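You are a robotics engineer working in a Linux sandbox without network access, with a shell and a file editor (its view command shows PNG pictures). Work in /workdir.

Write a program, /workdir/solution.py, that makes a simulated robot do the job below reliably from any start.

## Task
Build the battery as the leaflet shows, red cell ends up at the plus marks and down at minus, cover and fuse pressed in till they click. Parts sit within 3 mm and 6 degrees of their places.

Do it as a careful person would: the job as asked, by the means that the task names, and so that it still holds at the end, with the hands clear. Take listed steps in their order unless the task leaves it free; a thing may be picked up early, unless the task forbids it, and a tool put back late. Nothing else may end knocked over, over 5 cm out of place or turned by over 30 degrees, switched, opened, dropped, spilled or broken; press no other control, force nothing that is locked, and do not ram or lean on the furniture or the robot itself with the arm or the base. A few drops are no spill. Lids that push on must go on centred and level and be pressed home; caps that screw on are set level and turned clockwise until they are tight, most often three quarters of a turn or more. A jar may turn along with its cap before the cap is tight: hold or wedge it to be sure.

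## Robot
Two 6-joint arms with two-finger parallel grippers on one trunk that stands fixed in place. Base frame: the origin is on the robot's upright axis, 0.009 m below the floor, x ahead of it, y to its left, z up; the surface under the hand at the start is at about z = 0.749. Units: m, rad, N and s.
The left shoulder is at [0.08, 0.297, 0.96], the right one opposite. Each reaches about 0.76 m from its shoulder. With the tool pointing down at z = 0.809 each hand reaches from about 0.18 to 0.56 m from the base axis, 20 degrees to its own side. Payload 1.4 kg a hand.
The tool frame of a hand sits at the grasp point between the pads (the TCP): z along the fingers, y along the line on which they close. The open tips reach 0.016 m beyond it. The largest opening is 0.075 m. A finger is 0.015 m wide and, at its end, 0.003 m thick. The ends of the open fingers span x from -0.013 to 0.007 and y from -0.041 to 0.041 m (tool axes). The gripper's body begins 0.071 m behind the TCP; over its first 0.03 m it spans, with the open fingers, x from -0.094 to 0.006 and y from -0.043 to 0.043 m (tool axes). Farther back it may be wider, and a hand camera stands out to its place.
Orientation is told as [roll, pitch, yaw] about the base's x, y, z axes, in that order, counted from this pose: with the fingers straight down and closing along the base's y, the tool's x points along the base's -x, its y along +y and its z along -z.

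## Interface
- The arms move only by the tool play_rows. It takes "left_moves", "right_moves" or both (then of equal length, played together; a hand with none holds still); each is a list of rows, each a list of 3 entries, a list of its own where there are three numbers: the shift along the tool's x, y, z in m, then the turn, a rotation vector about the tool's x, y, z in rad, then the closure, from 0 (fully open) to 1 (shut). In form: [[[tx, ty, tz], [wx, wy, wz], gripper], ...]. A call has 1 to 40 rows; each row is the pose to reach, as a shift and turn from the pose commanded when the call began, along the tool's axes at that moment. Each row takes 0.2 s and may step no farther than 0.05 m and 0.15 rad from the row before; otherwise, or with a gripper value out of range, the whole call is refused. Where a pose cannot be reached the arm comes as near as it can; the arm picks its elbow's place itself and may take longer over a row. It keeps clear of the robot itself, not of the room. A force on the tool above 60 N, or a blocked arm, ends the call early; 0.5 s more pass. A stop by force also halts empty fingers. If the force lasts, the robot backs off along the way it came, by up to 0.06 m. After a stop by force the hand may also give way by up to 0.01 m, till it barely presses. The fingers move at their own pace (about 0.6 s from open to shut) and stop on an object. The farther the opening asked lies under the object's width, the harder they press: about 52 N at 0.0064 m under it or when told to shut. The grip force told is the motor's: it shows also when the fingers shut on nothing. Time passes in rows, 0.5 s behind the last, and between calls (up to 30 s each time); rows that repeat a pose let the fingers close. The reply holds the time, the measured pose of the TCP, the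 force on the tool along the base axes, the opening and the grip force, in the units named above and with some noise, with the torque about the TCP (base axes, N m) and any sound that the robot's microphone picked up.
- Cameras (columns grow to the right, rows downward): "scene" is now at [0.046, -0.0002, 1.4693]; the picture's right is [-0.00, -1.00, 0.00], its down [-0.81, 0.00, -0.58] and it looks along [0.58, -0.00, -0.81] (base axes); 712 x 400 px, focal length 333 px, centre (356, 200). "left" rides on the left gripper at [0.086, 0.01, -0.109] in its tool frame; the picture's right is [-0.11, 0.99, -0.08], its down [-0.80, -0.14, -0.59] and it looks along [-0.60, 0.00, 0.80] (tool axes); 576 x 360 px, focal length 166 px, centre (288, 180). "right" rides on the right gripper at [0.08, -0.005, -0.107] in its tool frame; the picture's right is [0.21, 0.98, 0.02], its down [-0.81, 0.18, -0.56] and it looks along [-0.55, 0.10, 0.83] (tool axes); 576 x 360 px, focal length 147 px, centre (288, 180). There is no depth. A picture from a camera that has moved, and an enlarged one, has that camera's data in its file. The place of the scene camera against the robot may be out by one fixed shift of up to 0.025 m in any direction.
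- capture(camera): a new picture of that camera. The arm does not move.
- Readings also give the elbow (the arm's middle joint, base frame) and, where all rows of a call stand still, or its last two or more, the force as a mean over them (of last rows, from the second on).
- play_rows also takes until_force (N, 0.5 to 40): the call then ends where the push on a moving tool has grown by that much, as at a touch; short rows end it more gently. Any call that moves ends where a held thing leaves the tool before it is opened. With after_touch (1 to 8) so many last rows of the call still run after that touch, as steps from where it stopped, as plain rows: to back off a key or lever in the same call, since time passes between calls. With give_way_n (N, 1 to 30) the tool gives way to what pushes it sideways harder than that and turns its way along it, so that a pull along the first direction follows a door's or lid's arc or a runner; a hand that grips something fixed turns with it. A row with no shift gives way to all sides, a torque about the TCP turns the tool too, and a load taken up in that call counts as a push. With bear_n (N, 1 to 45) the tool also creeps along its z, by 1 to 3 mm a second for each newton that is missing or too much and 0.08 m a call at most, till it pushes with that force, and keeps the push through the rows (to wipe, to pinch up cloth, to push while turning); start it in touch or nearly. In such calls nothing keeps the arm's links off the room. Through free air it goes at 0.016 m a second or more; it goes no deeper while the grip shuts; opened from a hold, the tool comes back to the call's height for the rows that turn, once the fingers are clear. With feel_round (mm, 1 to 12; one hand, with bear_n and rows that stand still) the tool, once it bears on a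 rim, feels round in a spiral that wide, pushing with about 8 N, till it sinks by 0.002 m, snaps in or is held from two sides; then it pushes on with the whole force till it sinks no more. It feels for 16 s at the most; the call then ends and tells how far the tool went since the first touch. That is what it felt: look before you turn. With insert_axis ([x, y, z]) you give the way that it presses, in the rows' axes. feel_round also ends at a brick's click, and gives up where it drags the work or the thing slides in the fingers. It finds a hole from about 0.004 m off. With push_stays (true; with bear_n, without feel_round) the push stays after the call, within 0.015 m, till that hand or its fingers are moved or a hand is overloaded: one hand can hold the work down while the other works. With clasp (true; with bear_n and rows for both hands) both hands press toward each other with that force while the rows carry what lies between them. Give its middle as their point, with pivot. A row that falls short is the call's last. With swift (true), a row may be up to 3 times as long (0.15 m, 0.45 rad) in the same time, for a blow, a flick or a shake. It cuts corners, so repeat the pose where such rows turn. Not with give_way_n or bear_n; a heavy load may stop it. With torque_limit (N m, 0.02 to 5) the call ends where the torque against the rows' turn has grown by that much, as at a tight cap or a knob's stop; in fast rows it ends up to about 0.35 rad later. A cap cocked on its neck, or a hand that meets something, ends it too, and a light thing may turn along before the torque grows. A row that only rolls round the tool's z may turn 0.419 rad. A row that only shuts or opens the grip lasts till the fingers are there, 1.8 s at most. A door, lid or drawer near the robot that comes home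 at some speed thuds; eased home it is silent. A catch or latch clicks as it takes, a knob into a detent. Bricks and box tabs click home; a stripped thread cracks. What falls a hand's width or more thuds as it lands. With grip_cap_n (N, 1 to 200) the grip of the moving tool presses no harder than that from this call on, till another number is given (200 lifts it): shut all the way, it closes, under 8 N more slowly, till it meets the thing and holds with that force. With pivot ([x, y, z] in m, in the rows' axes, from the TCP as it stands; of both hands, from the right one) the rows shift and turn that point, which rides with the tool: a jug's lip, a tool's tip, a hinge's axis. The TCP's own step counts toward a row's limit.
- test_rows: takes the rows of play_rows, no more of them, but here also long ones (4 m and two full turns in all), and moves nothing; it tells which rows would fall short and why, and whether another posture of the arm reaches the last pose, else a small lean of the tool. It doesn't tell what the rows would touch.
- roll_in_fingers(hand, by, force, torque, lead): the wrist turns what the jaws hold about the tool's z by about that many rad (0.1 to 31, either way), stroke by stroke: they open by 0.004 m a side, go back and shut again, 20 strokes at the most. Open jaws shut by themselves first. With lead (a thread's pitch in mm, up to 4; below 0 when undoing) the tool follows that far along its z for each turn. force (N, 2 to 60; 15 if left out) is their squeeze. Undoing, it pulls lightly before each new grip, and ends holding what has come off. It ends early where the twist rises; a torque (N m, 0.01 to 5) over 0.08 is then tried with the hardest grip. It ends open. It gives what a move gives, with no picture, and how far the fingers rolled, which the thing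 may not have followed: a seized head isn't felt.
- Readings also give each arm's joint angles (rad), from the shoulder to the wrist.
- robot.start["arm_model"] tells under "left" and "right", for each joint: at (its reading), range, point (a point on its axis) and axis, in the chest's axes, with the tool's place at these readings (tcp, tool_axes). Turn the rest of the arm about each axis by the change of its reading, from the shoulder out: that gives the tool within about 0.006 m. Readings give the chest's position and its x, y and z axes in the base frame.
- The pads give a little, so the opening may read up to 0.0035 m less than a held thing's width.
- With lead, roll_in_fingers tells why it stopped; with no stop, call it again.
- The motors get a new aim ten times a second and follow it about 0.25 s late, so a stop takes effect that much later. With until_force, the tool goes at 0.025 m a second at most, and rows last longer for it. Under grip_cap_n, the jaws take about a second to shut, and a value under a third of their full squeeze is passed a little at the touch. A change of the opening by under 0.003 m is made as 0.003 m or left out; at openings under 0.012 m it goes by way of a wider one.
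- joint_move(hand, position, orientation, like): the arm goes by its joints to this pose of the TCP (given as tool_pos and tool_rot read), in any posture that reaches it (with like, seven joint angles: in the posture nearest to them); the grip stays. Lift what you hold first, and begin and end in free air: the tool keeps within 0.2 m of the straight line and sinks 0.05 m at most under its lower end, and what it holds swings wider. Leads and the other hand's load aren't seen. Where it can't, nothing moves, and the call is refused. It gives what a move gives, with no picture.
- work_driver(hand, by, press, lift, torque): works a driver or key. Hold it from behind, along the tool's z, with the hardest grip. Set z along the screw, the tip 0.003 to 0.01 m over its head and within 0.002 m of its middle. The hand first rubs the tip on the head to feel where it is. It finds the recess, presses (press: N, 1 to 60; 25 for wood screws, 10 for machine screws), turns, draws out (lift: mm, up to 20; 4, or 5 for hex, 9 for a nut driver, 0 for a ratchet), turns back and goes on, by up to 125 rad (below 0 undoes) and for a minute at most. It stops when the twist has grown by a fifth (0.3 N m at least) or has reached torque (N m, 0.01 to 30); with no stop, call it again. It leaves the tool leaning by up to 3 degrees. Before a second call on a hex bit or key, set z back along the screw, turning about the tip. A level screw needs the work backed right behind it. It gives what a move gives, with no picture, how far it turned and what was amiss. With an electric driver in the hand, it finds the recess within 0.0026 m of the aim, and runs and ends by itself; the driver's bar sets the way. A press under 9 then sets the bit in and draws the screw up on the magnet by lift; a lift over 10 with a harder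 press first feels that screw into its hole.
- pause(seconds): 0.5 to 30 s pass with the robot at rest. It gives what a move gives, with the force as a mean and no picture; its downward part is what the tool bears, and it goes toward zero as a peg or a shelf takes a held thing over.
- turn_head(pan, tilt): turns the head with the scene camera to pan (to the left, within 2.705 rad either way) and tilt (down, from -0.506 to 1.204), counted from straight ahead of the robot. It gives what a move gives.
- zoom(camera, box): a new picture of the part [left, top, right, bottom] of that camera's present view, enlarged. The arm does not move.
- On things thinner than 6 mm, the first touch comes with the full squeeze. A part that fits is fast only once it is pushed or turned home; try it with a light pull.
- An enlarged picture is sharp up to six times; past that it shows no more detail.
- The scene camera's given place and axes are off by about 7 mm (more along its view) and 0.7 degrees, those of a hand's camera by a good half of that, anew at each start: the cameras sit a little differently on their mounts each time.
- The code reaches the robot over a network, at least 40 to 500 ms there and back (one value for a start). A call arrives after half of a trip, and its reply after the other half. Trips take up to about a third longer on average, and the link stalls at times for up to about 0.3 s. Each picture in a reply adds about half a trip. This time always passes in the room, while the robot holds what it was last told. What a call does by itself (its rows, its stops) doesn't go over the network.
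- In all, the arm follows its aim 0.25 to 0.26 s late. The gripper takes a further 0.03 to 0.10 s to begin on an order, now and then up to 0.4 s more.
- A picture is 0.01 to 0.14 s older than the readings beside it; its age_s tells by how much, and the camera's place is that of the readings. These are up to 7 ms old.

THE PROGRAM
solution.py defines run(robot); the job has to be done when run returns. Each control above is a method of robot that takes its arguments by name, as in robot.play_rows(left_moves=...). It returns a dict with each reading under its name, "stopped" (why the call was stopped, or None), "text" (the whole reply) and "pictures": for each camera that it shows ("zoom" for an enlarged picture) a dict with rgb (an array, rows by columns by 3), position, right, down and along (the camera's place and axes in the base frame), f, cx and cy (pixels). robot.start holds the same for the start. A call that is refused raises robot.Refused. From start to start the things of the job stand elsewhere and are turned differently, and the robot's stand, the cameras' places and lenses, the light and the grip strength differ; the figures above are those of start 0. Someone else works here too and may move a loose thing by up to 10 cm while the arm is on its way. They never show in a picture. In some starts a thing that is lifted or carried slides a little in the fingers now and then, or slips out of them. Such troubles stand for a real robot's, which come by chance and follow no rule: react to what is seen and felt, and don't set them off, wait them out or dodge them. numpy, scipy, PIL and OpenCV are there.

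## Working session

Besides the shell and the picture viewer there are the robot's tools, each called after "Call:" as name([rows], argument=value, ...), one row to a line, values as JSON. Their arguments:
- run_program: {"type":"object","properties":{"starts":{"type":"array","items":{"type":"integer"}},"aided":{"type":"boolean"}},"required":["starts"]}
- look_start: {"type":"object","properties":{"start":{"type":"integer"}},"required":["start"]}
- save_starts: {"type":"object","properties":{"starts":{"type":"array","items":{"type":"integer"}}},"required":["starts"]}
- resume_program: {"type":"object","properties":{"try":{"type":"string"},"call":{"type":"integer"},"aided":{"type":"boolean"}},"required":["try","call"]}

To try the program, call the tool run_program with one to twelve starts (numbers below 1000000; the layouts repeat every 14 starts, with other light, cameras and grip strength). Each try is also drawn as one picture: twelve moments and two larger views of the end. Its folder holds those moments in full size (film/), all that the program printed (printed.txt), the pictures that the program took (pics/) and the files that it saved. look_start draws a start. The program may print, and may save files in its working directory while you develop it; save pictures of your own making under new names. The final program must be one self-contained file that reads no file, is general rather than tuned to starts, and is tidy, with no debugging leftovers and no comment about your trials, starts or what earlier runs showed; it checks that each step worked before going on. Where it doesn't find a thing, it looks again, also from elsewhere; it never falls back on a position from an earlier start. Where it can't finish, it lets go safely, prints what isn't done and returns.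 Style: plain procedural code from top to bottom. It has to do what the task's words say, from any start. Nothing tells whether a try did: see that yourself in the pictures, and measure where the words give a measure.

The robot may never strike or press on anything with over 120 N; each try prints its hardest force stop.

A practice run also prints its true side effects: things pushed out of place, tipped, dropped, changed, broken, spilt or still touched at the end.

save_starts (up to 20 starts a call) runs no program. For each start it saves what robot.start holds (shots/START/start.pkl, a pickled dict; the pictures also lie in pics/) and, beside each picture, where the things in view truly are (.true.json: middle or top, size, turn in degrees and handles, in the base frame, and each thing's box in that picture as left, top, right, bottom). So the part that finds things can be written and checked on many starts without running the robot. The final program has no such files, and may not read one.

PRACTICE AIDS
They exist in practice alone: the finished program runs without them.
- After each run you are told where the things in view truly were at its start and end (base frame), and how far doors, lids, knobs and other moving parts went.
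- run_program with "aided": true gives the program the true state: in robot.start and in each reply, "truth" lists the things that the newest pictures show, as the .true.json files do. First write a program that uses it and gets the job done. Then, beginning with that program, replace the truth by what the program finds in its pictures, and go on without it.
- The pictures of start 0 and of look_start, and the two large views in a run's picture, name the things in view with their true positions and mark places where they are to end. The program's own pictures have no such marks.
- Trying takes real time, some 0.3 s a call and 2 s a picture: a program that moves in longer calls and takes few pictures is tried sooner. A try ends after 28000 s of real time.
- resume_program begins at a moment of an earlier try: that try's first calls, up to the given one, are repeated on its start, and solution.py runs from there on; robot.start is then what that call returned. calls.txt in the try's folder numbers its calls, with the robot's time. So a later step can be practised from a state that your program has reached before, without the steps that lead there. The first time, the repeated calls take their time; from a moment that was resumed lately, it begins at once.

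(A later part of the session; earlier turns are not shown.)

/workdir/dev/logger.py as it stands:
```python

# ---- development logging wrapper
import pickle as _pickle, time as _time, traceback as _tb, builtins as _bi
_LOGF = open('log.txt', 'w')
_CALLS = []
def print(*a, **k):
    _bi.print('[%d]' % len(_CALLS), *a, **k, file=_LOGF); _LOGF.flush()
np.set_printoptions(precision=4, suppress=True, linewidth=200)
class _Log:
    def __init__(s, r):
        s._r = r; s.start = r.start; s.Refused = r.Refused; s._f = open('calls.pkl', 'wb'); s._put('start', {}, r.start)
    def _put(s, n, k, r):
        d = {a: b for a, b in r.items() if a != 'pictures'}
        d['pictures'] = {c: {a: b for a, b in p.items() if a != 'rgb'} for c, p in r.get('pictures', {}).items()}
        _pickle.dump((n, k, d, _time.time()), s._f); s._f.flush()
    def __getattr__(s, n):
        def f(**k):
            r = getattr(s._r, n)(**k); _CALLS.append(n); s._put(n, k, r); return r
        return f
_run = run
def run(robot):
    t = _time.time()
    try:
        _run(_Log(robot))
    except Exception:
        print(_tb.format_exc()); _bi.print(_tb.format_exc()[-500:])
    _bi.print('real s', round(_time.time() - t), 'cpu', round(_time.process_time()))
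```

```bash
cd /workdir; mkdir -p src; cat > src/1_geometry.py <<'E'
"""Builds the e-bike battery of the leaflet: ten cells, spacer, contact board, cover and fuse.

The kit board is drawn into easy reach by its handles and pushed back at the end. Its printed label
serves to calibrate the cameras and the arms. Every part is measured before it is taken, again in the
fingers, and once more in its place.

Shapes of the kit are given in its own millimetres and scaled by what is measured; all else is in
metres and radians in the base frame. A pose is a pair (position, rotation matrix).
"""
import itertools

import cv2
import numpy as np
from scipy.optimize import least_squares
from scipy.spatial.transform import Rotation

# ---------------------------------------------------------------- the robot

SIDE = {"left": 1.0, "right": -1.0}
OTHER = {"left": "right", "right": "left"}
UP = np.array([0.0, 0.0, 1.0])
DOWN = np.diag([-1.0, 1.0, -1.0])
UPPER_ARM, FOREARM, WRIST, CRANK = 0.264, 0.2523, 0.074, 0.2402
WRIST_IN_TOOL = np.array([-0.044, 0.0, -0.1663])
JOINT_LOW = np.array([-2.5, -1.5, 0.6, -1.48, -1.45, -1.98])
JOINT_HIGH = np.array([2.5, 2.0, 2.9, 1.48, 1.45, 1.98])
JOINT_STIFFNESS = np.array([80.0, 80.0, 80.0, 10.0, 10.0, 10.0])
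FULL_OPENING = 0.075
TIP = np.array([0.0, 0.0, 0.016])

ARM = {}    # for each hand: its aim, its readings and its calibration
KIT = {}    # the board's pose and scale, the scene camera, and what is known of the parts


# ---------------------------------------------------------------- geometry

def rx(a):
    c, s = np.cos(a), np.sin(a)
    return np.array([[1, 0, 0], [0, c, -s], [0, s, c]])


def ry(a):
    c, s = np.cos(a), np.sin(a)
    return np.array([[c, 0, s], [0, 1, 0], [-s, 0, c]])


def rz(a):
    c, s = np.cos(a), np.sin(a)
    return np.array([[c, -s, 0], [s, c, 0], [0, 0, 1]])


def turn(vector):
    return cv2.Rodrigues(np.array(vector, float))[0]


def turn_vector(R):
    return Rotation.from_matrix(R).as_rotvec()


def norm(v):
    return float(np.linalg.norm(v))


def unit(v):
    return np.asarray(v, float) / max(norm(v), 1e-12)


def wrap(a, period=2 * np.pi):
    return (a + period / 2) % period - period / 2


def heading(v):
    return np.arctan2(v[1], v[0])


def compose(a, b):
    return a[0] + a[1] @ b[0], a[1] @ b[1]


def invert(a):
    return -a[1].T @ a[0], a[1].T


def shifted(pose, by):
    return pose[0] + by, pose[1]


def between(a, b, t):
    return a[0] + t * (b[0] - a[0]), a[1] @ turn(t * turn_vector(a[1].T @ b[1]))


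def tool_axes(bearing, lean=0.0, roll=0.0):
    """Fingers down, leaning so that they point toward the bearing, and rolled about their own line."""
    return rz(bearing) @ ry(-lean) @ rz(roll) @ DOWN


def shoulder(hand):
    return np.array([0.06, 0.3 * SIDE[hand], 0.96])


def forward(hand, q):
    a, b, c = q[1], q[1] + q[2] - CRANK, q[1] + q[2] + q[3]
    out = 0.02 + UPPER_ARM * np.sin(a) + FOREARM * np.sin(b) + WRIST * np.sin(c)
    up = UPPER_ARM * np.cos(a) + FOREARM * np.cos(b) + WRIST * np.cos(c)
    R = rz(q[0]) @ ry(c) @ rx(q[4]) @ rz(q[5])
    return shoulder(hand) + rz(q[0]) @ [out, 0, up] - R @ WRIST_IN_TOOL, R


def inverse(hand, pose):
    """Joint angles for a pose; beyond the reach they come out with a straight elbow."""
    w = pose[0] + pose[1] @ WRIST_IN_TOOL - shoulder(hand)
    bearing = heading(w)
    M = rz(-bearing) @ pose[1]
    c = np.arctan2(M[0, 2], M[2, 2]) % (2 * np.pi)
    M = ry(-c) @ M
    out, up = np.hypot(w[0], w[1]) - 0.02 - WRIST * np.sin(c), w[2] - WRIST * np.cos(c)
    bend = np.arccos(np.clip((out ** 2 + up ** 2 - UPPER_ARM ** 2 - FOREARM ** 2) / (2 * UPPER_ARM * FOREARM), -1, 1))
    a = np.arctan2(out, up) - np.arctan2(FOREARM * np.sin(bend), UPPER_ARM + FOREARM * np.cos(bend))
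    return np.array([bearing, a, bend + CRANK, c - a - bend - CRANK,
                     np.arctan2(-M[1, 2], M[2, 2]), np.arctan2(-M[0, 1], M[0, 0])])


def joint_margin(q):
    return min((q - JOINT_LOW).min(), (JOINT_HIGH - q).min())


def jacobian(hand, q, point=(0, 0, 0)):
    """Shift of a point given in the tool frame, and turn of the tool, for each joint (6 x 6)."""
    p, R = forward(hand, q)
    columns = []
    for d in np.eye(6) * 1e-5:
        p1, R1 = forward(hand, q + d)
        W = R1 @ R.T
        columns.append(np.r_[p1 - p + (R1 - R) @ point, W[2, 1], W[0, 2], W[1, 0]] / 1e-5)
    return np.array(columns).T


def weight_torques(q):
    c = q[1] + q[2] + q[3]
    hand = 0.5 * (ry(c) @ rx(q[4]))[:, 2]
    pitch = 0.96 * np.sin(c) + hand[0]
    elbow = pitch + 4.9 * np.sin(q[1] + q[2] - CRANK)
    return np.array([0, elbow + 8.2 * np.sin(q[1]), elbow, pitch, -hand[1] * np.cos(c), 0])


def joint_error(terms, q):
    """How far the links lie from the motors' readings: zero offsets, give under weight, and play."""
    load = weight_torques(q)
    return terms[0] + terms[1] * load + terms[2] * np.tanh(load / 0.05)


def true_pose(hand, q=None):
    arm = ARM[hand]
    q = arm["q"] if q is None else q
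    return forward(hand, q + joint_error(arm["terms"], q) + arm["local"])


def motor_angles(hand, pose):
    arm = ARM[hand]
    q = inverse(hand, pose) - arm["local"]
    return q - joint_error(arm["terms"], q - arm["terms"][0])


def reachable(hand, pose):
    return joint_margin(motor_angles(hand, pose)) > 0


E
cat > src/2_motion.py <<'E'
# ---------------------------------------------------------------- moving

def take_readings(reply):
    for hand, arm in ARM.items():
        R = Rotation.from_euler("xyz", reply[hand + "_tool_rot"]).as_matrix() @ DOWN
        arm["q"] = inverse(hand, (np.array(reply[hand + "_tool_pos"]), R))
        arm["width"] = reply[hand + "_width"]
        arm["force"] = np.array(reply[hand + "_wrist_force"])


def set_up(robot):
    KIT.clear()
    for hand in SIDE:
        model, picture = robot.start["arm_model"][hand], robot.start["pictures"][hand]
        pose = np.add(model["tcp"], robot.start["chest position"]), Rotation.from_matrix(model["tool_axes"]).as_matrix().T
        ARM[hand] = {"aim": inverse(hand, pose), "opening": FULL_OPENING, "f": picture["f"],
                     "mount": compose(invert(pose), camera_pose(picture)), "mount_error": np.zeros(6),
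                     "terms": np.zeros((3, 6)), "local": np.zeros(6), "moves": np.zeros(6),
                     "lag": np.array([0.006, 0.003, 0.0175, 0.02, 0.018, 0.0145]),
                     "sag": np.array([0, 0.004, 0.003, 0, 0, 0])}
    take_readings(robot.start)


def joint_lag(hand, q):
    """How far friction keeps each joint behind its aim."""
    return ARM[hand]["lag"] + [0, 0.0027 * abs(weight_torques(q)[1]), 0, 0, 0, 0]


def renew_aim(robot, hand):
    """Gives the arm an absolute aim, from which the relative rows can be counted."""
    arm = ARM[hand]
    for rise in (0.0, 0.01, 0.03):
        p, R = shifted(forward(hand, np.clip(arm["q"] - arm["sag"], JOINT_LOW - 0.04, JOINT_HIGH + 0.04)), rise * UP)
        try:
            reply = robot.joint_move(hand=hand, position=p.tolist(),
                                     orientation=Rotation.from_matrix(R @ DOWN).as_euler("xyz").tolist())
        except robot.Refused:
            continue
        arm["aim"] = inverse(hand, (p, R))
        return take_readings(reply)
    arm["aim"] = arm["q"] - arm["sag"]


def play(robot, aims):
    """Plays a list of joint aims for one or both hands. Returns the reply's text, or None after a stop."""
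    poses = {hand: [forward(hand, ARM[hand]["aim"])] for hand in aims}
    for row in zip(*aims.values()):
        ends = {hand: (poses[hand][-1], forward(hand, np.clip(q, JOINT_LOW - [0, 0, 0.15, 0.045, 0.07, 0.07], JOINT_HIGH + 0.045)))
                for hand, q in zip(aims, row)}
        n = 1 + int(max(max(norm(b[0] - a[0]) / 0.049, norm(turn_vector(a[1].T @ b[1])) / 0.148) for a, b in ends.values()))
        for hand, (a, b) in ends.items():
            poses[hand] += [between(a, b, (i + 1) / n) for i in range(n)]
    text = ""
    for first in range(0, len(next(iter(poses.values()))) - 1, 40):
        moves = {}
        for hand, path in poses.items():
            closure = float(np.clip(1 - ARM[hand]["opening"] / FULL_OPENING, 0, 1))
            part = path[first + 1:first + 41]
            steps = [compose(invert(path[first]), pose) for pose in part]
            moves[hand + "_moves"] = [[p.tolist(), turn_vector(R).tolist(), closure] for p, R in steps]
            ARM[hand]["aim"] = inverse(hand, part[-1])
        reply = robot.play_rows(**moves)
        take_readings(reply)
        text += reply["text"]
        if reply["stopped"]:
            print("A move was stopped:", reply["stopped"])
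            for hand in aims:
                renew_aim(robot, hand)
            return None
    return text


def lead_friction(hand, path):
    """Aims that make the joints follow the path in spite of their friction, and each joint's last way."""
    arm = ARM[hand]
    path = np.array(path)
    ways, aims = np.zeros_like(path), path.copy()
    for j, least in enumerate((0.0015, 0.004, 0.004, 0.003, 0.003, 0.003)):
        way, mark = 0.0, path[0, j]
        for k in range(1, len(path)):
            if way * (path[k, j] - mark) > 0:
                mark = path[k, j]
            else:
                ahead = path[k:, j] - mark
                far = ahead[np.abs(ahead) > least]
                if len(far) and np.sign(far[0]) != way and np.abs(ahead[:2]).max() > least:
                    way = np.sign(far[0])
                    aims[k, j] = mark + way * max(abs(ahead[0]), min(1.5 * (way * ahead).max(), 3 * least))
            ways[k, j] = way
    ways[0] = ways[1]
    aims = [q + way * joint_lag(hand, q) - arm["sag"] for q, way in zip([*aims, path[-1]], [*ways, ways[-1]])]
    return aims + aims[-1:], ways[-1]


def glide(robot, routes, speed=0.2, free=True):
    """Takes one or both hands smoothly along lists of motor angles. In free air the friction is learnt."""
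    routes = {hand: np.array([ARM[hand]["q"], *route]) for hand, route in routes.items()}
    lengths = {}
    for hand, route in routes.items():
        poses = [forward(hand, q) for q in route]
        lengths[hand] = np.cumsum([0] + [max(norm(b[0] - a[0]), 0.33 * norm(turn_vector(a[1].T @ b[1])), 1e-6)
                                         for a, b in zip(poses, poses[1:])])
    n = 1 + int(max(s[-1] for s in lengths.values()) / (0.2 * speed))
    pace = np.ones(n) if n < 2 else np.r_[0.5, np.ones(n - 1), 0.6, 0.25]
    share = np.r_[0, np.cumsum(pace) / pace.sum()]
    aims, ways, paths = {}, {}, {}
    for hand, route in routes.items():
        paths[hand] = np.array([np.interp(share * lengths[hand][-1], lengths[hand], column) for column in route.T]).T
        aims[hand], ways[hand] = lead_friction(hand, paths[hand])
    if play(robot, aims) is None:
        return False
    for hand, path in paths.items():
        arm = ARM[hand]
        ran = free & (np.abs(path[-1] - path[max(0, len(path) - 5)]) > 0.02)
        error = np.clip(arm["q"] - path[-1], -0.012, 0.012) * ran * np.maximum(0.07, 1 / (arm["moves"] + 3))
        arm["lag"] -= error * ways[hand]
        arm["sag"] += error * [0.3, 1, 1, 0.7, 0.3, 0.3]
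        arm["moves"] += ran
        print("glide", hand, ((arm["q"] - path[-1]) * 1000).round(), ((forward(hand, arm["q"])[0] - forward(hand, path[-1])[0]) * 1000).round(1), ways[hand], arm["force"], arm["width"])  # DEV
    return True


def straight(hand, poses):
    """Motor angles along straight lines from the present pose through the given ones."""
    route = []
    for a, b in zip([true_pose(hand), *poses], poses):
        n = 1 + int(max(norm(b[0] - a[0]) / 0.02, norm(turn_vector(a[1].T @ b[1])) / 0.15))
        route += [np.clip(motor_angles(hand, between(a, b, (i + 1) / n)), JOINT_LOW, JOINT_HIGH) for i in range(n)]
    return route


def move(robot, hand, *poses, speed=0.1, free=True):
    return glide(robot, {hand: straight(hand, poses)}, speed, free)


def set_opening(robot, hand, opening):
    ARM[hand]["opening"] = opening
    play(robot, {hand: [ARM[hand]["aim"]] * 3})
    return ARM[hand]["width"]


def rest_angles(hand):
    return motor_angles(hand, (np.array([0.24, 0.42 * SIDE[hand], 0.98]), tool_axes(0.55 * SIDE[hand], 0.1)))


E
cat > src/3_vision.py <<'E'
# ---------------------------------------------------------------- cameras and edges

def camera_pose(picture):
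    axes = np.c_[picture["right"], picture["down"], picture["along"]]
    return np.array(picture["position"], float), Rotation.from_matrix(axes).as_matrix()


def nudged(pose, x):
    """The pose shifted by x[:3] and turned about itself by x[3:6]."""
    return pose[0] + x[:3], turn(x[3:6]) @ pose[1]


def hand_camera(hand, pose):
    return compose(pose, nudged(ARM[hand]["mount"], ARM[hand]["mount_error"]))


def project(view, points):
    d = (np.asarray(points, float) - view["pose"][0]) @ view["pose"][1]
    return view["centre"] + view["f"] * d[..., :2] / np.maximum(d[..., 2:], 1e-4)


def on_level(view, pixels, z):
    """Where the rays of these pixels meet the height z."""
    flat = (np.asarray(pixels, float) - view["centre"]) / view["f"]
    rays = np.concatenate([flat, np.ones_like(flat[..., :1])], -1) @ view["pose"][1].T
    return view["pose"][0] + rays * (z - view["pose"][0][2]) / np.minimum(rays[..., 2:], -1e-3)


def as_view(picture, camera):
    """A picture with the best known pose of its camera."""
    view = {"camera": camera, "f": picture["f"], "centre": np.array([picture["cx"], picture["cy"]]),
            "image": cv2.GaussianBlur(picture["rgb"].astype(np.float32), (0, 0), 0.8)}
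    if camera == "scene":
        view["pose"] = KIT.setdefault("camera", camera_pose(picture))
    else:
        view["q"] = ARM[camera]["q"] = inverse(camera, compose(camera_pose(picture), invert(ARM[camera]["mount"])))
        view["pose"] = hand_camera(camera, true_pose(camera))
    return view


def whole_view(camera, pose=None):
    if camera == "scene":
        return {"pose": KIT["camera"], "f": KIT["f"], "centre": np.array([356.0, 200.0])}
    return {"pose": hand_camera(camera, pose or true_pose(camera)), "f": ARM[camera]["f"], "centre": np.array([288.0, 180.0])}


def look(robot, camera, points):
    """An enlarged picture that holds the given points."""
    view = whole_view(camera)
    size = 2 * view["centre"]
    pixels = np.clip(project(view, points), 0, size)
    half = size / 2 * min(1.0, max(1 / 6, *(np.ptp(pixels, axis=0) / size)))
    middle = np.clip((pixels.min(0) + pixels.max(0)) / 2, half, size - half)
    box = [int(round(c)) for c in (*(middle - half), *(middle + half))]
    return as_view(robot.zoom(camera=camera, box=box)["pictures"]["zoom"], camera)


def sample(image, pixels):
    at = (pixels - 0.5).astype(np.float32)
    return cv2.remap(image, at[..., 0], at[..., 1], cv2.INTER_LINEAR, borderMode=cv2.BORDER_REPLICATE)


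def in_picture(view, pixels, border=2):
    return np.all((pixels > border) & (pixels < np.array(view["image"].shape[1::-1]) - border), axis=-1)


# An outline has a row for each of its points: place, direction (the inside is on its left), and how the
# colour changes from inside to outside (zeros where any change will do).

def circle(x, y, z, radius, n=16, change=(0, 0, 0)):
    a = (np.arange(n) + 0.5) * 2 * np.pi / n
    return np.c_[x + radius * np.cos(a), y + radius * np.sin(a), np.full(n, z), -np.sin(a), np.cos(a), np.zeros(n),
                 np.tile(change, (n, 1))]


def line(a, b, step=4.0, change=(0, 0, 0)):
    a, b = np.array(a, float), np.array(b, float)
    n = max(2, int(norm(b - a) / step))
    return np.c_[a + np.outer((np.arange(n) + 0.5) / n, b - a), np.tile(np.r_[unit(b - a), change], (n, 1))]


def rectangle(x, y, z, dx, dy, step=4.0, change=(0, 0, 0)):
    c = [(x + dx, y - dy, z), (x + dx, y + dy, z), (x - dx, y + dy, z), (x - dx, y - dy, z)]
    return np.vstack([line(c[i], c[(i + 1) % 4], step, change) for i in range(4)])


def at(pose, millimetres):
    """Points given in a part's own millimetres, in the base frame."""
    return pose[0] + KIT["scale"] * np.asarray(millimetres, float) @ pose[1].T


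def within(pose, points):
    """Points of the base frame, in a part's own millimetres."""
    return (points - pose[0]) @ pose[1] / KIT["scale"]


def corners(low, high):
    return np.array(list(itertools.product(*zip(low, high))), float)


def placed(outline, pose):
    return np.c_[at(pose, outline[:, :3]), outline[:, 3:6] @ pose[1].T, outline[:, 6:]]


def find_edges(view, outline, reach):
    """Searches across the outline. Gives the edge pixels, their normals and how well each was seen."""
    pixels = project(view, outline[:, :3])
    along = project(view, outline[:, :3] + 1e-4 * outline[:, 3:6]) - pixels
    along /= np.linalg.norm(along, axis=1, keepdims=True) + 1e-12
    across = np.c_[-along[:, 1], along[:, 0]]
    offsets = np.arange(-reach - 1.5, reach + 1.6, 0.5)
    grid = pixels[:, None] + offsets[None, :, None] * across[:, None]
    profile = sum(sample(view["image"], grid + k * along[:, None]) for k in (-1.2, 0, 1.2)) / 3
    slope, offsets, change = profile[:, 2:] - profile[:, :-2], offsets[1:-1], outline[:, 6:9]
    slope = np.where(change.any(1)[:, None], np.einsum("nok,nk->no", slope, change), np.linalg.norm(slope, axis=2) / 1.7)
    peaks = (slope[:, 1:-1] >= slope[:, :-2]) & (slope[:, 1:-1] > slope[:, 2:])
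    score = np.sqrt(np.maximum(slope[:, 1:-1] * peaks - 1.0, 0)) * np.exp(-0.5 * (offsets[1:-1] / (0.8 * reach)) ** 2)
    k, i = score.argmax(1) + 1, np.arange(len(outline))
    a, b, c = slope[i, k - 1], slope[i, k], slope[i, k + 1]
    found = offsets[k] + 0.25 * np.clip((a - c) / np.minimum(a - 2 * b + c, -1e-6), -1, 1)
    weight = np.clip((b - 1.5) / 5.0, 0, 1) * (score.max(1) > 0) * in_picture(view, pixels)
    return pixels + found[:, None] * across, across, weight


def fit_edges(model, spread, reaches=(6, 4, 3, 2), start=None):
    """Finds the x, expected within spread of zero, at which model(x) lies on the pictures' edges.

    model(x) lists (view, outline, which of its points can be seen). Gives x, its covariance, and the
    share of the points in sight that lie on an edge.
    """
    spread = np.array(spread, float)
    x = np.zeros(len(spread)) if start is None else np.array(start, float)
    for reach in reaches:
        parts = model(x)
        edges = [find_edges(view, outline, reach) for view, outline, _ in parts]
        shown = np.concatenate([seen & in_picture(view, project(view, outline[:, :3])) for view, outline, seen in parts])
        weight = np.concatenate([e[2] for e in edges]) * shown

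        def misses(y):
            return np.concatenate([((project(view, outline[:, :3]) - e[0]) * e[1]).sum(1)
                                   for (view, outline, _), e in zip(model(y), edges)])

        miss = misses(x)
        J = np.stack([(misses(x + d) - miss) / 1e-3 for d in np.diag(spread * 1e-3)], 1)
        step = np.zeros(len(x))
        for width in (1.2, 0.8, 0.5, 0.4, 0.4):
            w = weight / (1 + ((miss + J @ step) / (width * reach)) ** 2) ** 2
            H = J.T @ (J * w[:, None]) + np.eye(len(x))
            step = -np.linalg.solve(H, J.T @ (w * miss) + x / spread)
        x = x + step * spread
    hits = (np.abs(miss + J @ step) < 0.5 * reach) & (weight > 0.2)
    KIT["last_fit"] = (model(x), hits)  # DEV
    return x, np.linalg.inv(H) * np.outer(spread, spread), hits.sum() / max(shown.sum(), 12)


E
cat > src/4_calib.py <<'E'
# ---------------------------------------------------------------- the kit board and the calibration

POCKETS = [(u, v) for u in (11, -11) for v in (44, 22, 0, -22, -44)]
LABEL_U, BASE_TOP = -72.0, 26.0
BRIGHTER, DARKER = (0.33, 0.33, 0.33), (-0.33, -0.33, -0.33)
LABEL = np.vstack([circle(LABEL_U + u, v, 0.2, 9.24, 16, (0, 1, 0)) for u, v in POCKETS]
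                  + [rectangle(LABEL_U, 0, 0.2, 25, 58, 5, (-1, 0, 0))])
POCKET_RIMS = np.vstack([circle(u, v, BASE_TOP, 10.0, 12, BRIGHTER) for u, v in POCKETS])
BOARD_EDGE = rectangle(0, 0, 0, 140, 300, 10, (0.5, 0, -0.5))
LANDMARKS = np.vstack([LABEL, POCKET_RIMS, BOARD_EDGE])


def label_guesses(view, board, reach, turns, step):
    """Where the label may be within reach (mm) of its place on the given board: pixels of its corners."""
    u, v = np.meshgrid(np.arange(-reach - 36, reach + 37, step), np.arange(-reach - 70, reach + 71, step), indexing="ij")
    flat = sample(cv2.GaussianBlur(view["image"][..., 1], (0, 0), 0.8), project(view, at(board, np.stack([u + LABEL_U, v, 0 * u], -1))))
    a, b = np.meshgrid(np.arange(-36, 37, step), np.arange(-70, 71, step), indexing="ij")
    guesses = []
    for size, angle in itertools.product((0.92, 0.96, 1.0, 1.04, 1.08), turns):
        s, t = (a * np.cos(angle) + b * np.sin(angle)) / size, (b * np.cos(angle) - a * np.sin(angle)) / size
        white = (np.abs(s) < 25) & (np.abs(t) < 58)
        for pu, pv in POCKETS:
            white &= np.hypot(s - pu, t - pv) > 9.2
        _, score, _, (j, i) = cv2.minMaxLoc(cv2.matchTemplate(flat, cv2.GaussianBlur(white.astype(np.float32), (0, 0), 0.7), cv2.TM_CCOEFF_NORMED))
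        middle = np.array([u[i, 0] + 36 + LABEL_U, v[0, j] + 70, 0])
        guesses.append((score, project(view, at(board, middle + size * corners((-25, -58, 0), (25, 58, 0)) @ rz(angle).T))))
    guesses.sort(key=lambda g: -g[0])
    return [pixels for _, pixels in guesses[:3]]


def locate_camera(view, board, reach=90, turns=np.radians(np.arange(-9, 10, 3))):
    """The camera's pose against the board, from a rough guess: (pose, covariance, share of edges met)."""
    spread = np.array([0.02] * 3 + [0.1] * 3)
    label, outline = at(board, corners((LABEL_U - 25, -58, 0), (LABEL_U + 25, 58, 0))), placed(LANDMARKS, board)
    best = None
    for pixels in label_guesses(view, board, reach, turns, 2.0):
        start = least_squares(lambda x: np.r_[(project(dict(view, pose=nudged(view["pose"], x)), label) - pixels).ravel() / 6,
                                              x / spread], np.zeros(6)).x
        x, cover, share = fit_edges(lambda x: [(dict(view, pose=nudged(view["pose"], x)), outline, True)],
                                    spread, (8, 6, 4, 3, 2, 2), start)
        if best is None or share > best[2]:
            best = nudged(view["pose"], x), cover, share
        if share > 0.6:
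            break
    return best


def slid(pose, x):
    """The pose shifted by x[:2] and turned by x[2] on the level."""
    return pose[0] + [x[0], x[1], 0], rz(x[2]) @ pose[1]


def find_board(robot):
    """Looks for the label anywhere in front of the robot; gives the board's pose or None."""
    guess = KIT["board"]
    view = look(robot, "scene", at(guess, corners((-200, -380, 0), (150, 380, 0))))
    best = 0.3, None
    for pixels in label_guesses(view, guess, 260, np.radians(np.arange(-24, 25, 4)), 2.0):
        points = on_level(view, pixels, guess[0][2])
        R = rz(heading(points[2] - points[0]) - np.pi / 2)
        board = at((points.mean(0), R), (-LABEL_U, 0, 0)), R
        x, _, share = fit_edges(lambda x: [(view, placed(LANDMARKS, shifted(slid(board, x), x[3] * UP)), True)],
                                (0.02, 0.02, 0.05, 0.03), (6, 4, 3, 2, 2))
        if share > best[0]:
            best = share, (on_level(view, project(view, board[0] + [x[0], x[1], x[3]]), guess[0][2]), slid(board, x)[1])
    print("board", best)  # DEV
    return best[1]


E
cat > dev/survey.py <<'E'
def run(robot):
    set_up(robot)
    KIT.update(scale=0.001,board=(np.array([0.55,-0.05,0.755]),np.eye(3)),f=robot.start['pictures']['scene']['f'])
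    for h in SIDE: renew_aim(robot,h)
    glide(robot,{h:[rest_angles(h)] for h in SIDE})
    robot.turn_head(pan=-0.1,tilt=0.98)
    as_view(robot.capture(camera='scene')['pictures']['scene'],'scene')
    B=KIT['board']=find_board(robot)
    for v in (215,0,-215):
        look(robot,'scene',at(B,corners((-200,v-120,0),(150,v+120,40))))
    look(robot,'scene',at(B,corners((170,-180,80),(270,180,300))))
    glide(robot,{h:[motor_angles(h,(np.array([0.23,0.24*SIDE[h],0.87]),tool_axes(0,0.0)))] for h in SIDE})
    for w in (0.075,0.03):
        for h in SIDE: ARM[h]['opening']=w
        play(robot,{h:[ARM[h]['aim']]*3 for h in SIDE})
        for h in SIDE: p,R=true_pose(h); look(robot,h,p+corners((0,-0.06,-0.01),(0,0.06,0.02))@R.T)
    for h in SIDE:
        s=SIDE[h];ARM[h]['opening']=0.075
        for tgt,roll,lean,ht in (((-30,0,0),0,0.5,.2),((-30,0,0),-0.9*s,0.5,.22),((-30,0,0),0.9*s,0.5,.2),((30,190*s,0),0,0.4,.19),((-110,190*s,0),0,0.1,.16)):
            T=at(B,tgt);b=heading(T-shoulder(h));R=tool_axes(b,lean,roll)
            d=R@unit([-0.3,0,1]);cam=T-d*(ht+.04)/-d[2]
            P=(cam-R@ARM[h]['mount'][0],R)
            print(h,P[0],motor_angles(h,P))
            glide(robot,{h:[np.clip(motor_angles(h,P),JOINT_LOW,JOINT_HIGH)]})
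            v=look(robot,h,at(B,np.add(tgt,corners((-90,-100,0),(90,100,0)))))
            if tgt[1]==0: print('loc',locate_camera(v,B)[2])
        glide(robot,{h:[rest_angles(h)]})
E
cat > build.sh <<'E'
#!/bin/bash
# build.sh [extra files]: dev build with logger;  build.sh final: clean build
cd /workdir
cat src/*.py > dev/sol.py
if [ "$1" = final ]; then grep -v '# DEV$' dev/sol.py > solution.py; else cat dev/sol.py "$@" dev/logger.py > solution.py; fi
python3 -m py_compile solution.py
E
chmod +x build.sh; ./build.sh dev/survey.py
```

```text
(no output)
```

Call:
run_program(starts=[4,13])

```text
start 4: the program ran to its end; ended at 53 s after 39 calls; force stops 0; side effects: none; picture: runs/009_start4/film.png
truly, at the start (base frame, m): battery cell middle [0.441, 0.034, 0.783], turned -91.0 degrees; battery cell middle [0.442, 0.149, 0.783], turned 138.0 degrees; battery cell middle [0.426, 0.224, 0.783], turned -42.0 degrees; battery cell middle [0.456, 0.266, 0.783], turned 61.0 degrees; battery cell middle [0.488, 0.039, 0.783], turned 176.0 degrees; battery cell middle [0.487, 0.177, 0.783], turned 145.0 degrees; battery cell middle [0.466, 0.214, 0.783], turned -11.0 degrees; battery cell middle [0.537, 0.102, 0.783], turned 132.0 degrees; battery cell middle [0.535, 0.154, 0.783], turned -78.0 degrees; battery cell middle [0.532, 0.205, 0.783], turned 164.0 degrees; cell spacer middle [0.538, -0.198, 0.767], turned 84.0 degrees; contact board middle [0.623, -0.186, 0.764], turned 102.0 degrees; battery cover middle [0.648, 0.176, 0.777], turned 11.0 degrees; blade fuse middle [0.415, -0.183, 0.747], turned -88.0 degrees; battery base middle [0.564, 0.0, 0.763], turned -87.0 degrees; blue t-shirt middle [0.515, 0.491, 0.769], its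 own corners (two of the hem, then the upper outer ends) [[0.438, 0.481, 0.739], [0.509, 0.494, 0.739], [0.57, 0.392, 0.739], [0.458, 0.564, 0.739]], the middle of its top edge [0.601, 0.471, 0.743], 20% lying open
truly, at the end (base frame, m): battery cell middle [0.441, 0.034, 0.783], turned -91.0 degrees; battery cell middle [0.442, 0.149, 0.783], turned 138.0 degrees; battery cell middle [0.426, 0.224, 0.783], turned -42.0 degrees; battery cell middle [0.456, 0.266, 0.783], turned 61.0 degrees; battery cell middle [0.488, 0.039, 0.783], turned 176.0 degrees; battery cell middle [0.487, 0.177, 0.783], turned 145.0 degrees; battery cell middle [0.466, 0.214, 0.783], turned -11.0 degrees; battery cell middle [0.537, 0.102, 0.783], turned 132.0 degrees; battery cell middle [0.535, 0.154, 0.783], turned -78.0 degrees; battery cell middle [0.532, 0.205, 0.783], turned 164.0 degrees; cell spacer middle [0.538, -0.198, 0.767], turned 84.0 degrees; contact board middle [0.623, -0.186, 0.764], turned 102.0 degrees; battery cover middle [0.648, 0.176, 0.777], turned 11.0 degrees; blade fuse middle [0.415, -0.183, 0.747], turned -88.0 degrees; blue t-shirt middle [0.515, 0.491, 0.769], its own corners (two of the hem, then the upper outer ends) [[0.438, 0.481, 0.739], [0.509, 0.494, 0.739], [0.57, 0.392, 0.739], [0.458, 0.564, 0.739]], the middle of its top edge [0.601, 0.471, 0.743], 20% lying open; folded blue t-shirt middle [0.549, -0.474, 0.789], turned -87.0 degrees
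real s 41 cpu 1

start 13: the program ran to its end; ended at 51 s after 39 calls; force stops 0; side effects: none; picture: runs/009_start13/film.png
truly, at the start (base frame, m): battery cell middle [0.369, 0.042, 0.755], turned -95.0 degrees; battery cell middle [0.43, 0.094, 0.791], turned 126.0 degrees; battery cell middle [0.446, 0.163, 0.791], turned -47.0 degrees; battery cell middle [0.482, 0.246, 0.791], turned 4.0 degrees; battery cell middle [0.444, 0.037, 0.791], turned 35.0 degrees; battery cell middle [0.49, 0.137, 0.791], turned 61.0 degrees; battery cell middle [0.492, 0.187, 0.791], turned 105.0 degrees; battery cell middle [0.52, 0.036, 0.791], turned -6.0 degrees; battery cell middle [0.534, 0.11, 0.791], turned -148.0 degrees; battery cell middle [0.536, 0.16, 0.791], turned 3.0 degrees; cell spacer middle [0.523, -0.197, 0.774], turned 70.0 degrees; contact board middle [0.615, -0.225, 0.772], turned 88.0 degrees; battery cover middle [0.626, 0.14, 0.785], turned 4.0 degrees; blade fuse middle [0.437, -0.257, 0.761], turned -73.0 degrees; battery base middle [0.551, -0.042, 0.772], turned -92.0 degrees; battery kit board middle [0.551, -0.047, 0.77], turned -92.0 degrees
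truly, at the end (base frame, m): battery cell middle [0.369, 0.042, 0.755], turned -95.0 degrees; battery cell middle [0.43, 0.094, 0.791], turned 126.0 degrees; battery cell middle [0.446, 0.163, 0.791], turned -47.0 degrees; battery cell middle [0.482, 0.246, 0.791], turned 4.0 degrees; battery cell middle [0.444, 0.037, 0.791], turned 35.0 degrees; battery cell middle [0.49, 0.137, 0.791], turned 61.0 degrees; battery cell middle [0.492, 0.187, 0.791], turned 105.0 degrees; battery cell middle [0.52, 0.036, 0.791], turned -6.0 degrees; battery cell middle [0.534, 0.11, 0.791], turned -148.0 degrees; battery cell middle [0.536, 0.16, 0.791], turned 3.0 degrees; cell spacer middle [0.523, -0.197, 0.774], turned 70.0 degrees; contact board middle [0.615, -0.225, 0.772], turned 88.0 degrees; battery cover middle [0.626, 0.14, 0.785], turned 4.0 degrees; blade fuse middle [0.437, -0.257, 0.761], turned -73.0 degrees; folded blue t-shirt middle [0.498, -0.513, 0.798], turned -92.0 degrees; folded blue t-shirt middle [0.499, -0.512, 0.777], turned -91.0 degrees
real s 41 cpu 1
```

```bash
cd /workdir; for R in $(ls -d runs/* | tail -1); do echo $R; cat $R/log.txt | sed 's/  */ /g; s/None//; s/\. / /g' | cut -c1-130; done
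```

```text
runs/009_start4
[3] glide left [-4 2 -5 0 -2 0.] [1.3 0.3 0.9] [ 1 -1 1 -1 -1 1.] [1.3 0.2 0.4] 0.075
[3] glide right [ 4 7 -5 1 17 -5.] [-0.3 -2.4 -0.3] [-1 -1 1 -1 1 -1.] [ 2.2 -0.4 0.9] 0.075
[6] board (np.float64(0.7241379310344828), (array([ 0.5479, -0.0242, 0.755 ]), array([[ 0.9986, -0.052 , 0 ],
 [ 0.052 , 0.9986, 0 ],
 [ 0 , 0 , 1 ]])))
[11] glide left [-1 -2 3 -4 8 -3.] [-0.3 -1.6 -0.3] [-1 1 1 -1 0 -1.] [-0.4 0 1.4] 0.075
[11] glide right [ -1 -6 -2 5 -12 4.] [-0.3 1.9 1.7] [ 1 1 1 -1 -1 1.] [ 0.8 -0.8 2.4] 0.075
[17] left [0.4182 0.0363 0.9407] [-0.6362 0.3803 1.5596 0.7017 -0.0086 -0.0157]
[18] glide left [-0 1 2 1 -2 1.] [-0.5 0.7 -1.2] [-1 1 -1 -1 -1 1.] [-2.4 2.6 -1.1] 0.075
[19] loc 0.6468531468531469
[19] left [0.4247 0.0492 0.9427] [-0.689 0.3234 1.6612 0.6581 -0.0339 0.8378]
[20] glide left [-0 5 -4 1 -1 -2.] [ 0.6 -0.5 -0.6] [-1 -1 1 -1 -1 1.] [ 3.1 -1.5 0.8] 0.075
[21] loc 0.6657060518731989
[21] left [0.4362 0.0201 0.9282] [-0.5592 0.4323 1.5682 0.6418 0.0283 -0.8482]
[22] glide left [ 1 1 -0 -3 1 1.] [ 0.9 -0.1 0 ] [ 1 1 -1 -1 1 -1.] [-2.6 2 -0.7] 0.075
[23] loc 0.7671232876712328
[23] left [0.4977 0.178 0.9185] [-0.2726 0.5197 1.4194 0.8026 -0.0066 -0.0155]
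[24] glide left [ 2 4 -2 5 1 1.] [-0.6 1.1 -1.4] [ 1 1 -1 1 -1 1.] [-4.3 1.6 -1.5] 0.075
[25] left [0.4369 0.1488 0.8561] [-0.3804 0.6652 1.4193 0.9571 -0.0017 -0.0166]
[26] glide left [ 1 -3 8 -3 6 -6.] [-1.6 -0.3 -0.8] [-1 1 1 1 1 0.] [-0.1 -0.1 1.8] 0.075
[28] glide left [-1 -1 2 3 -7 18.] [-1.9 0.8 -0.1] [ 1 -1 1 1 0 1.] [2.9 0.4 0.1] 0.075
[28] right [ 0.416 -0.0809 0.9429] [0.5531 0.2769 1.6895 0.6751 0.0065 0.0119]
[29] glide right [ 0 -3 3 -1 -1 2.] [-0.7 0.1 0.4] [ 1 1 -1 -1 1 -1.] [-2.3 -1.2 -1.2] 0.0743
[30] loc 0.7480719794344473
[30] right [ 0.4207 -0.0916 0.9453] [ 0.6168 0.2246 1.778 0.6402 0.037 -0.8322]
[31] glide right [-2 0 -1 1 -2 1.] [ 0.4 -0.6 0.2] [ 1 -1 1 -1 1 -1.] [2.7 1.6 0 ] 0.0743
[32] loc 0.8734177215189873
[32] right [ 0.4338 -0.0681 0.9291] [ 0.468 0.3237 1.7158 0.6032 -0.0343 0.8372]
[33] glide right [-1 1 1 1 -2 -2.] [-0.4 -0.4 -0.7] [-1 1 -1 -1 -1 1.] [-2.5 -1.3 0.4] 0.0743
[34] loc 0.8397932816537468
[34] right [ 0.5187 -0.2186 0.9205] [0.1761 0.5665 1.3392 0.836 0.0045 0.0106]
[35] glide right [-2 3 -0 -1 -1 3.] [ 0.3 -0.6 -1.3] [-1 1 -1 1 1 -1.] [-4.1 -1.1 0 ] 0.0743
[36] right [ 0.4608 -0.2117 0.8575] [0.2159 0.681 1.3868 0.9737 0.0012 0.0116]
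[37] glide right [ 0 3 1 5 -4 3.] [-2 0.4 -1.2] [1 1 1 1 0 0.] [-0.4 -0.7 0.5] 0.0743
[39] glide right [ 1 -2 1 1 17 -1.] [-1.9 -1.9 0.1] [-1 -1 1 1 0 -1.] [ 2.5 -1.1 0.6] 0.0743
```

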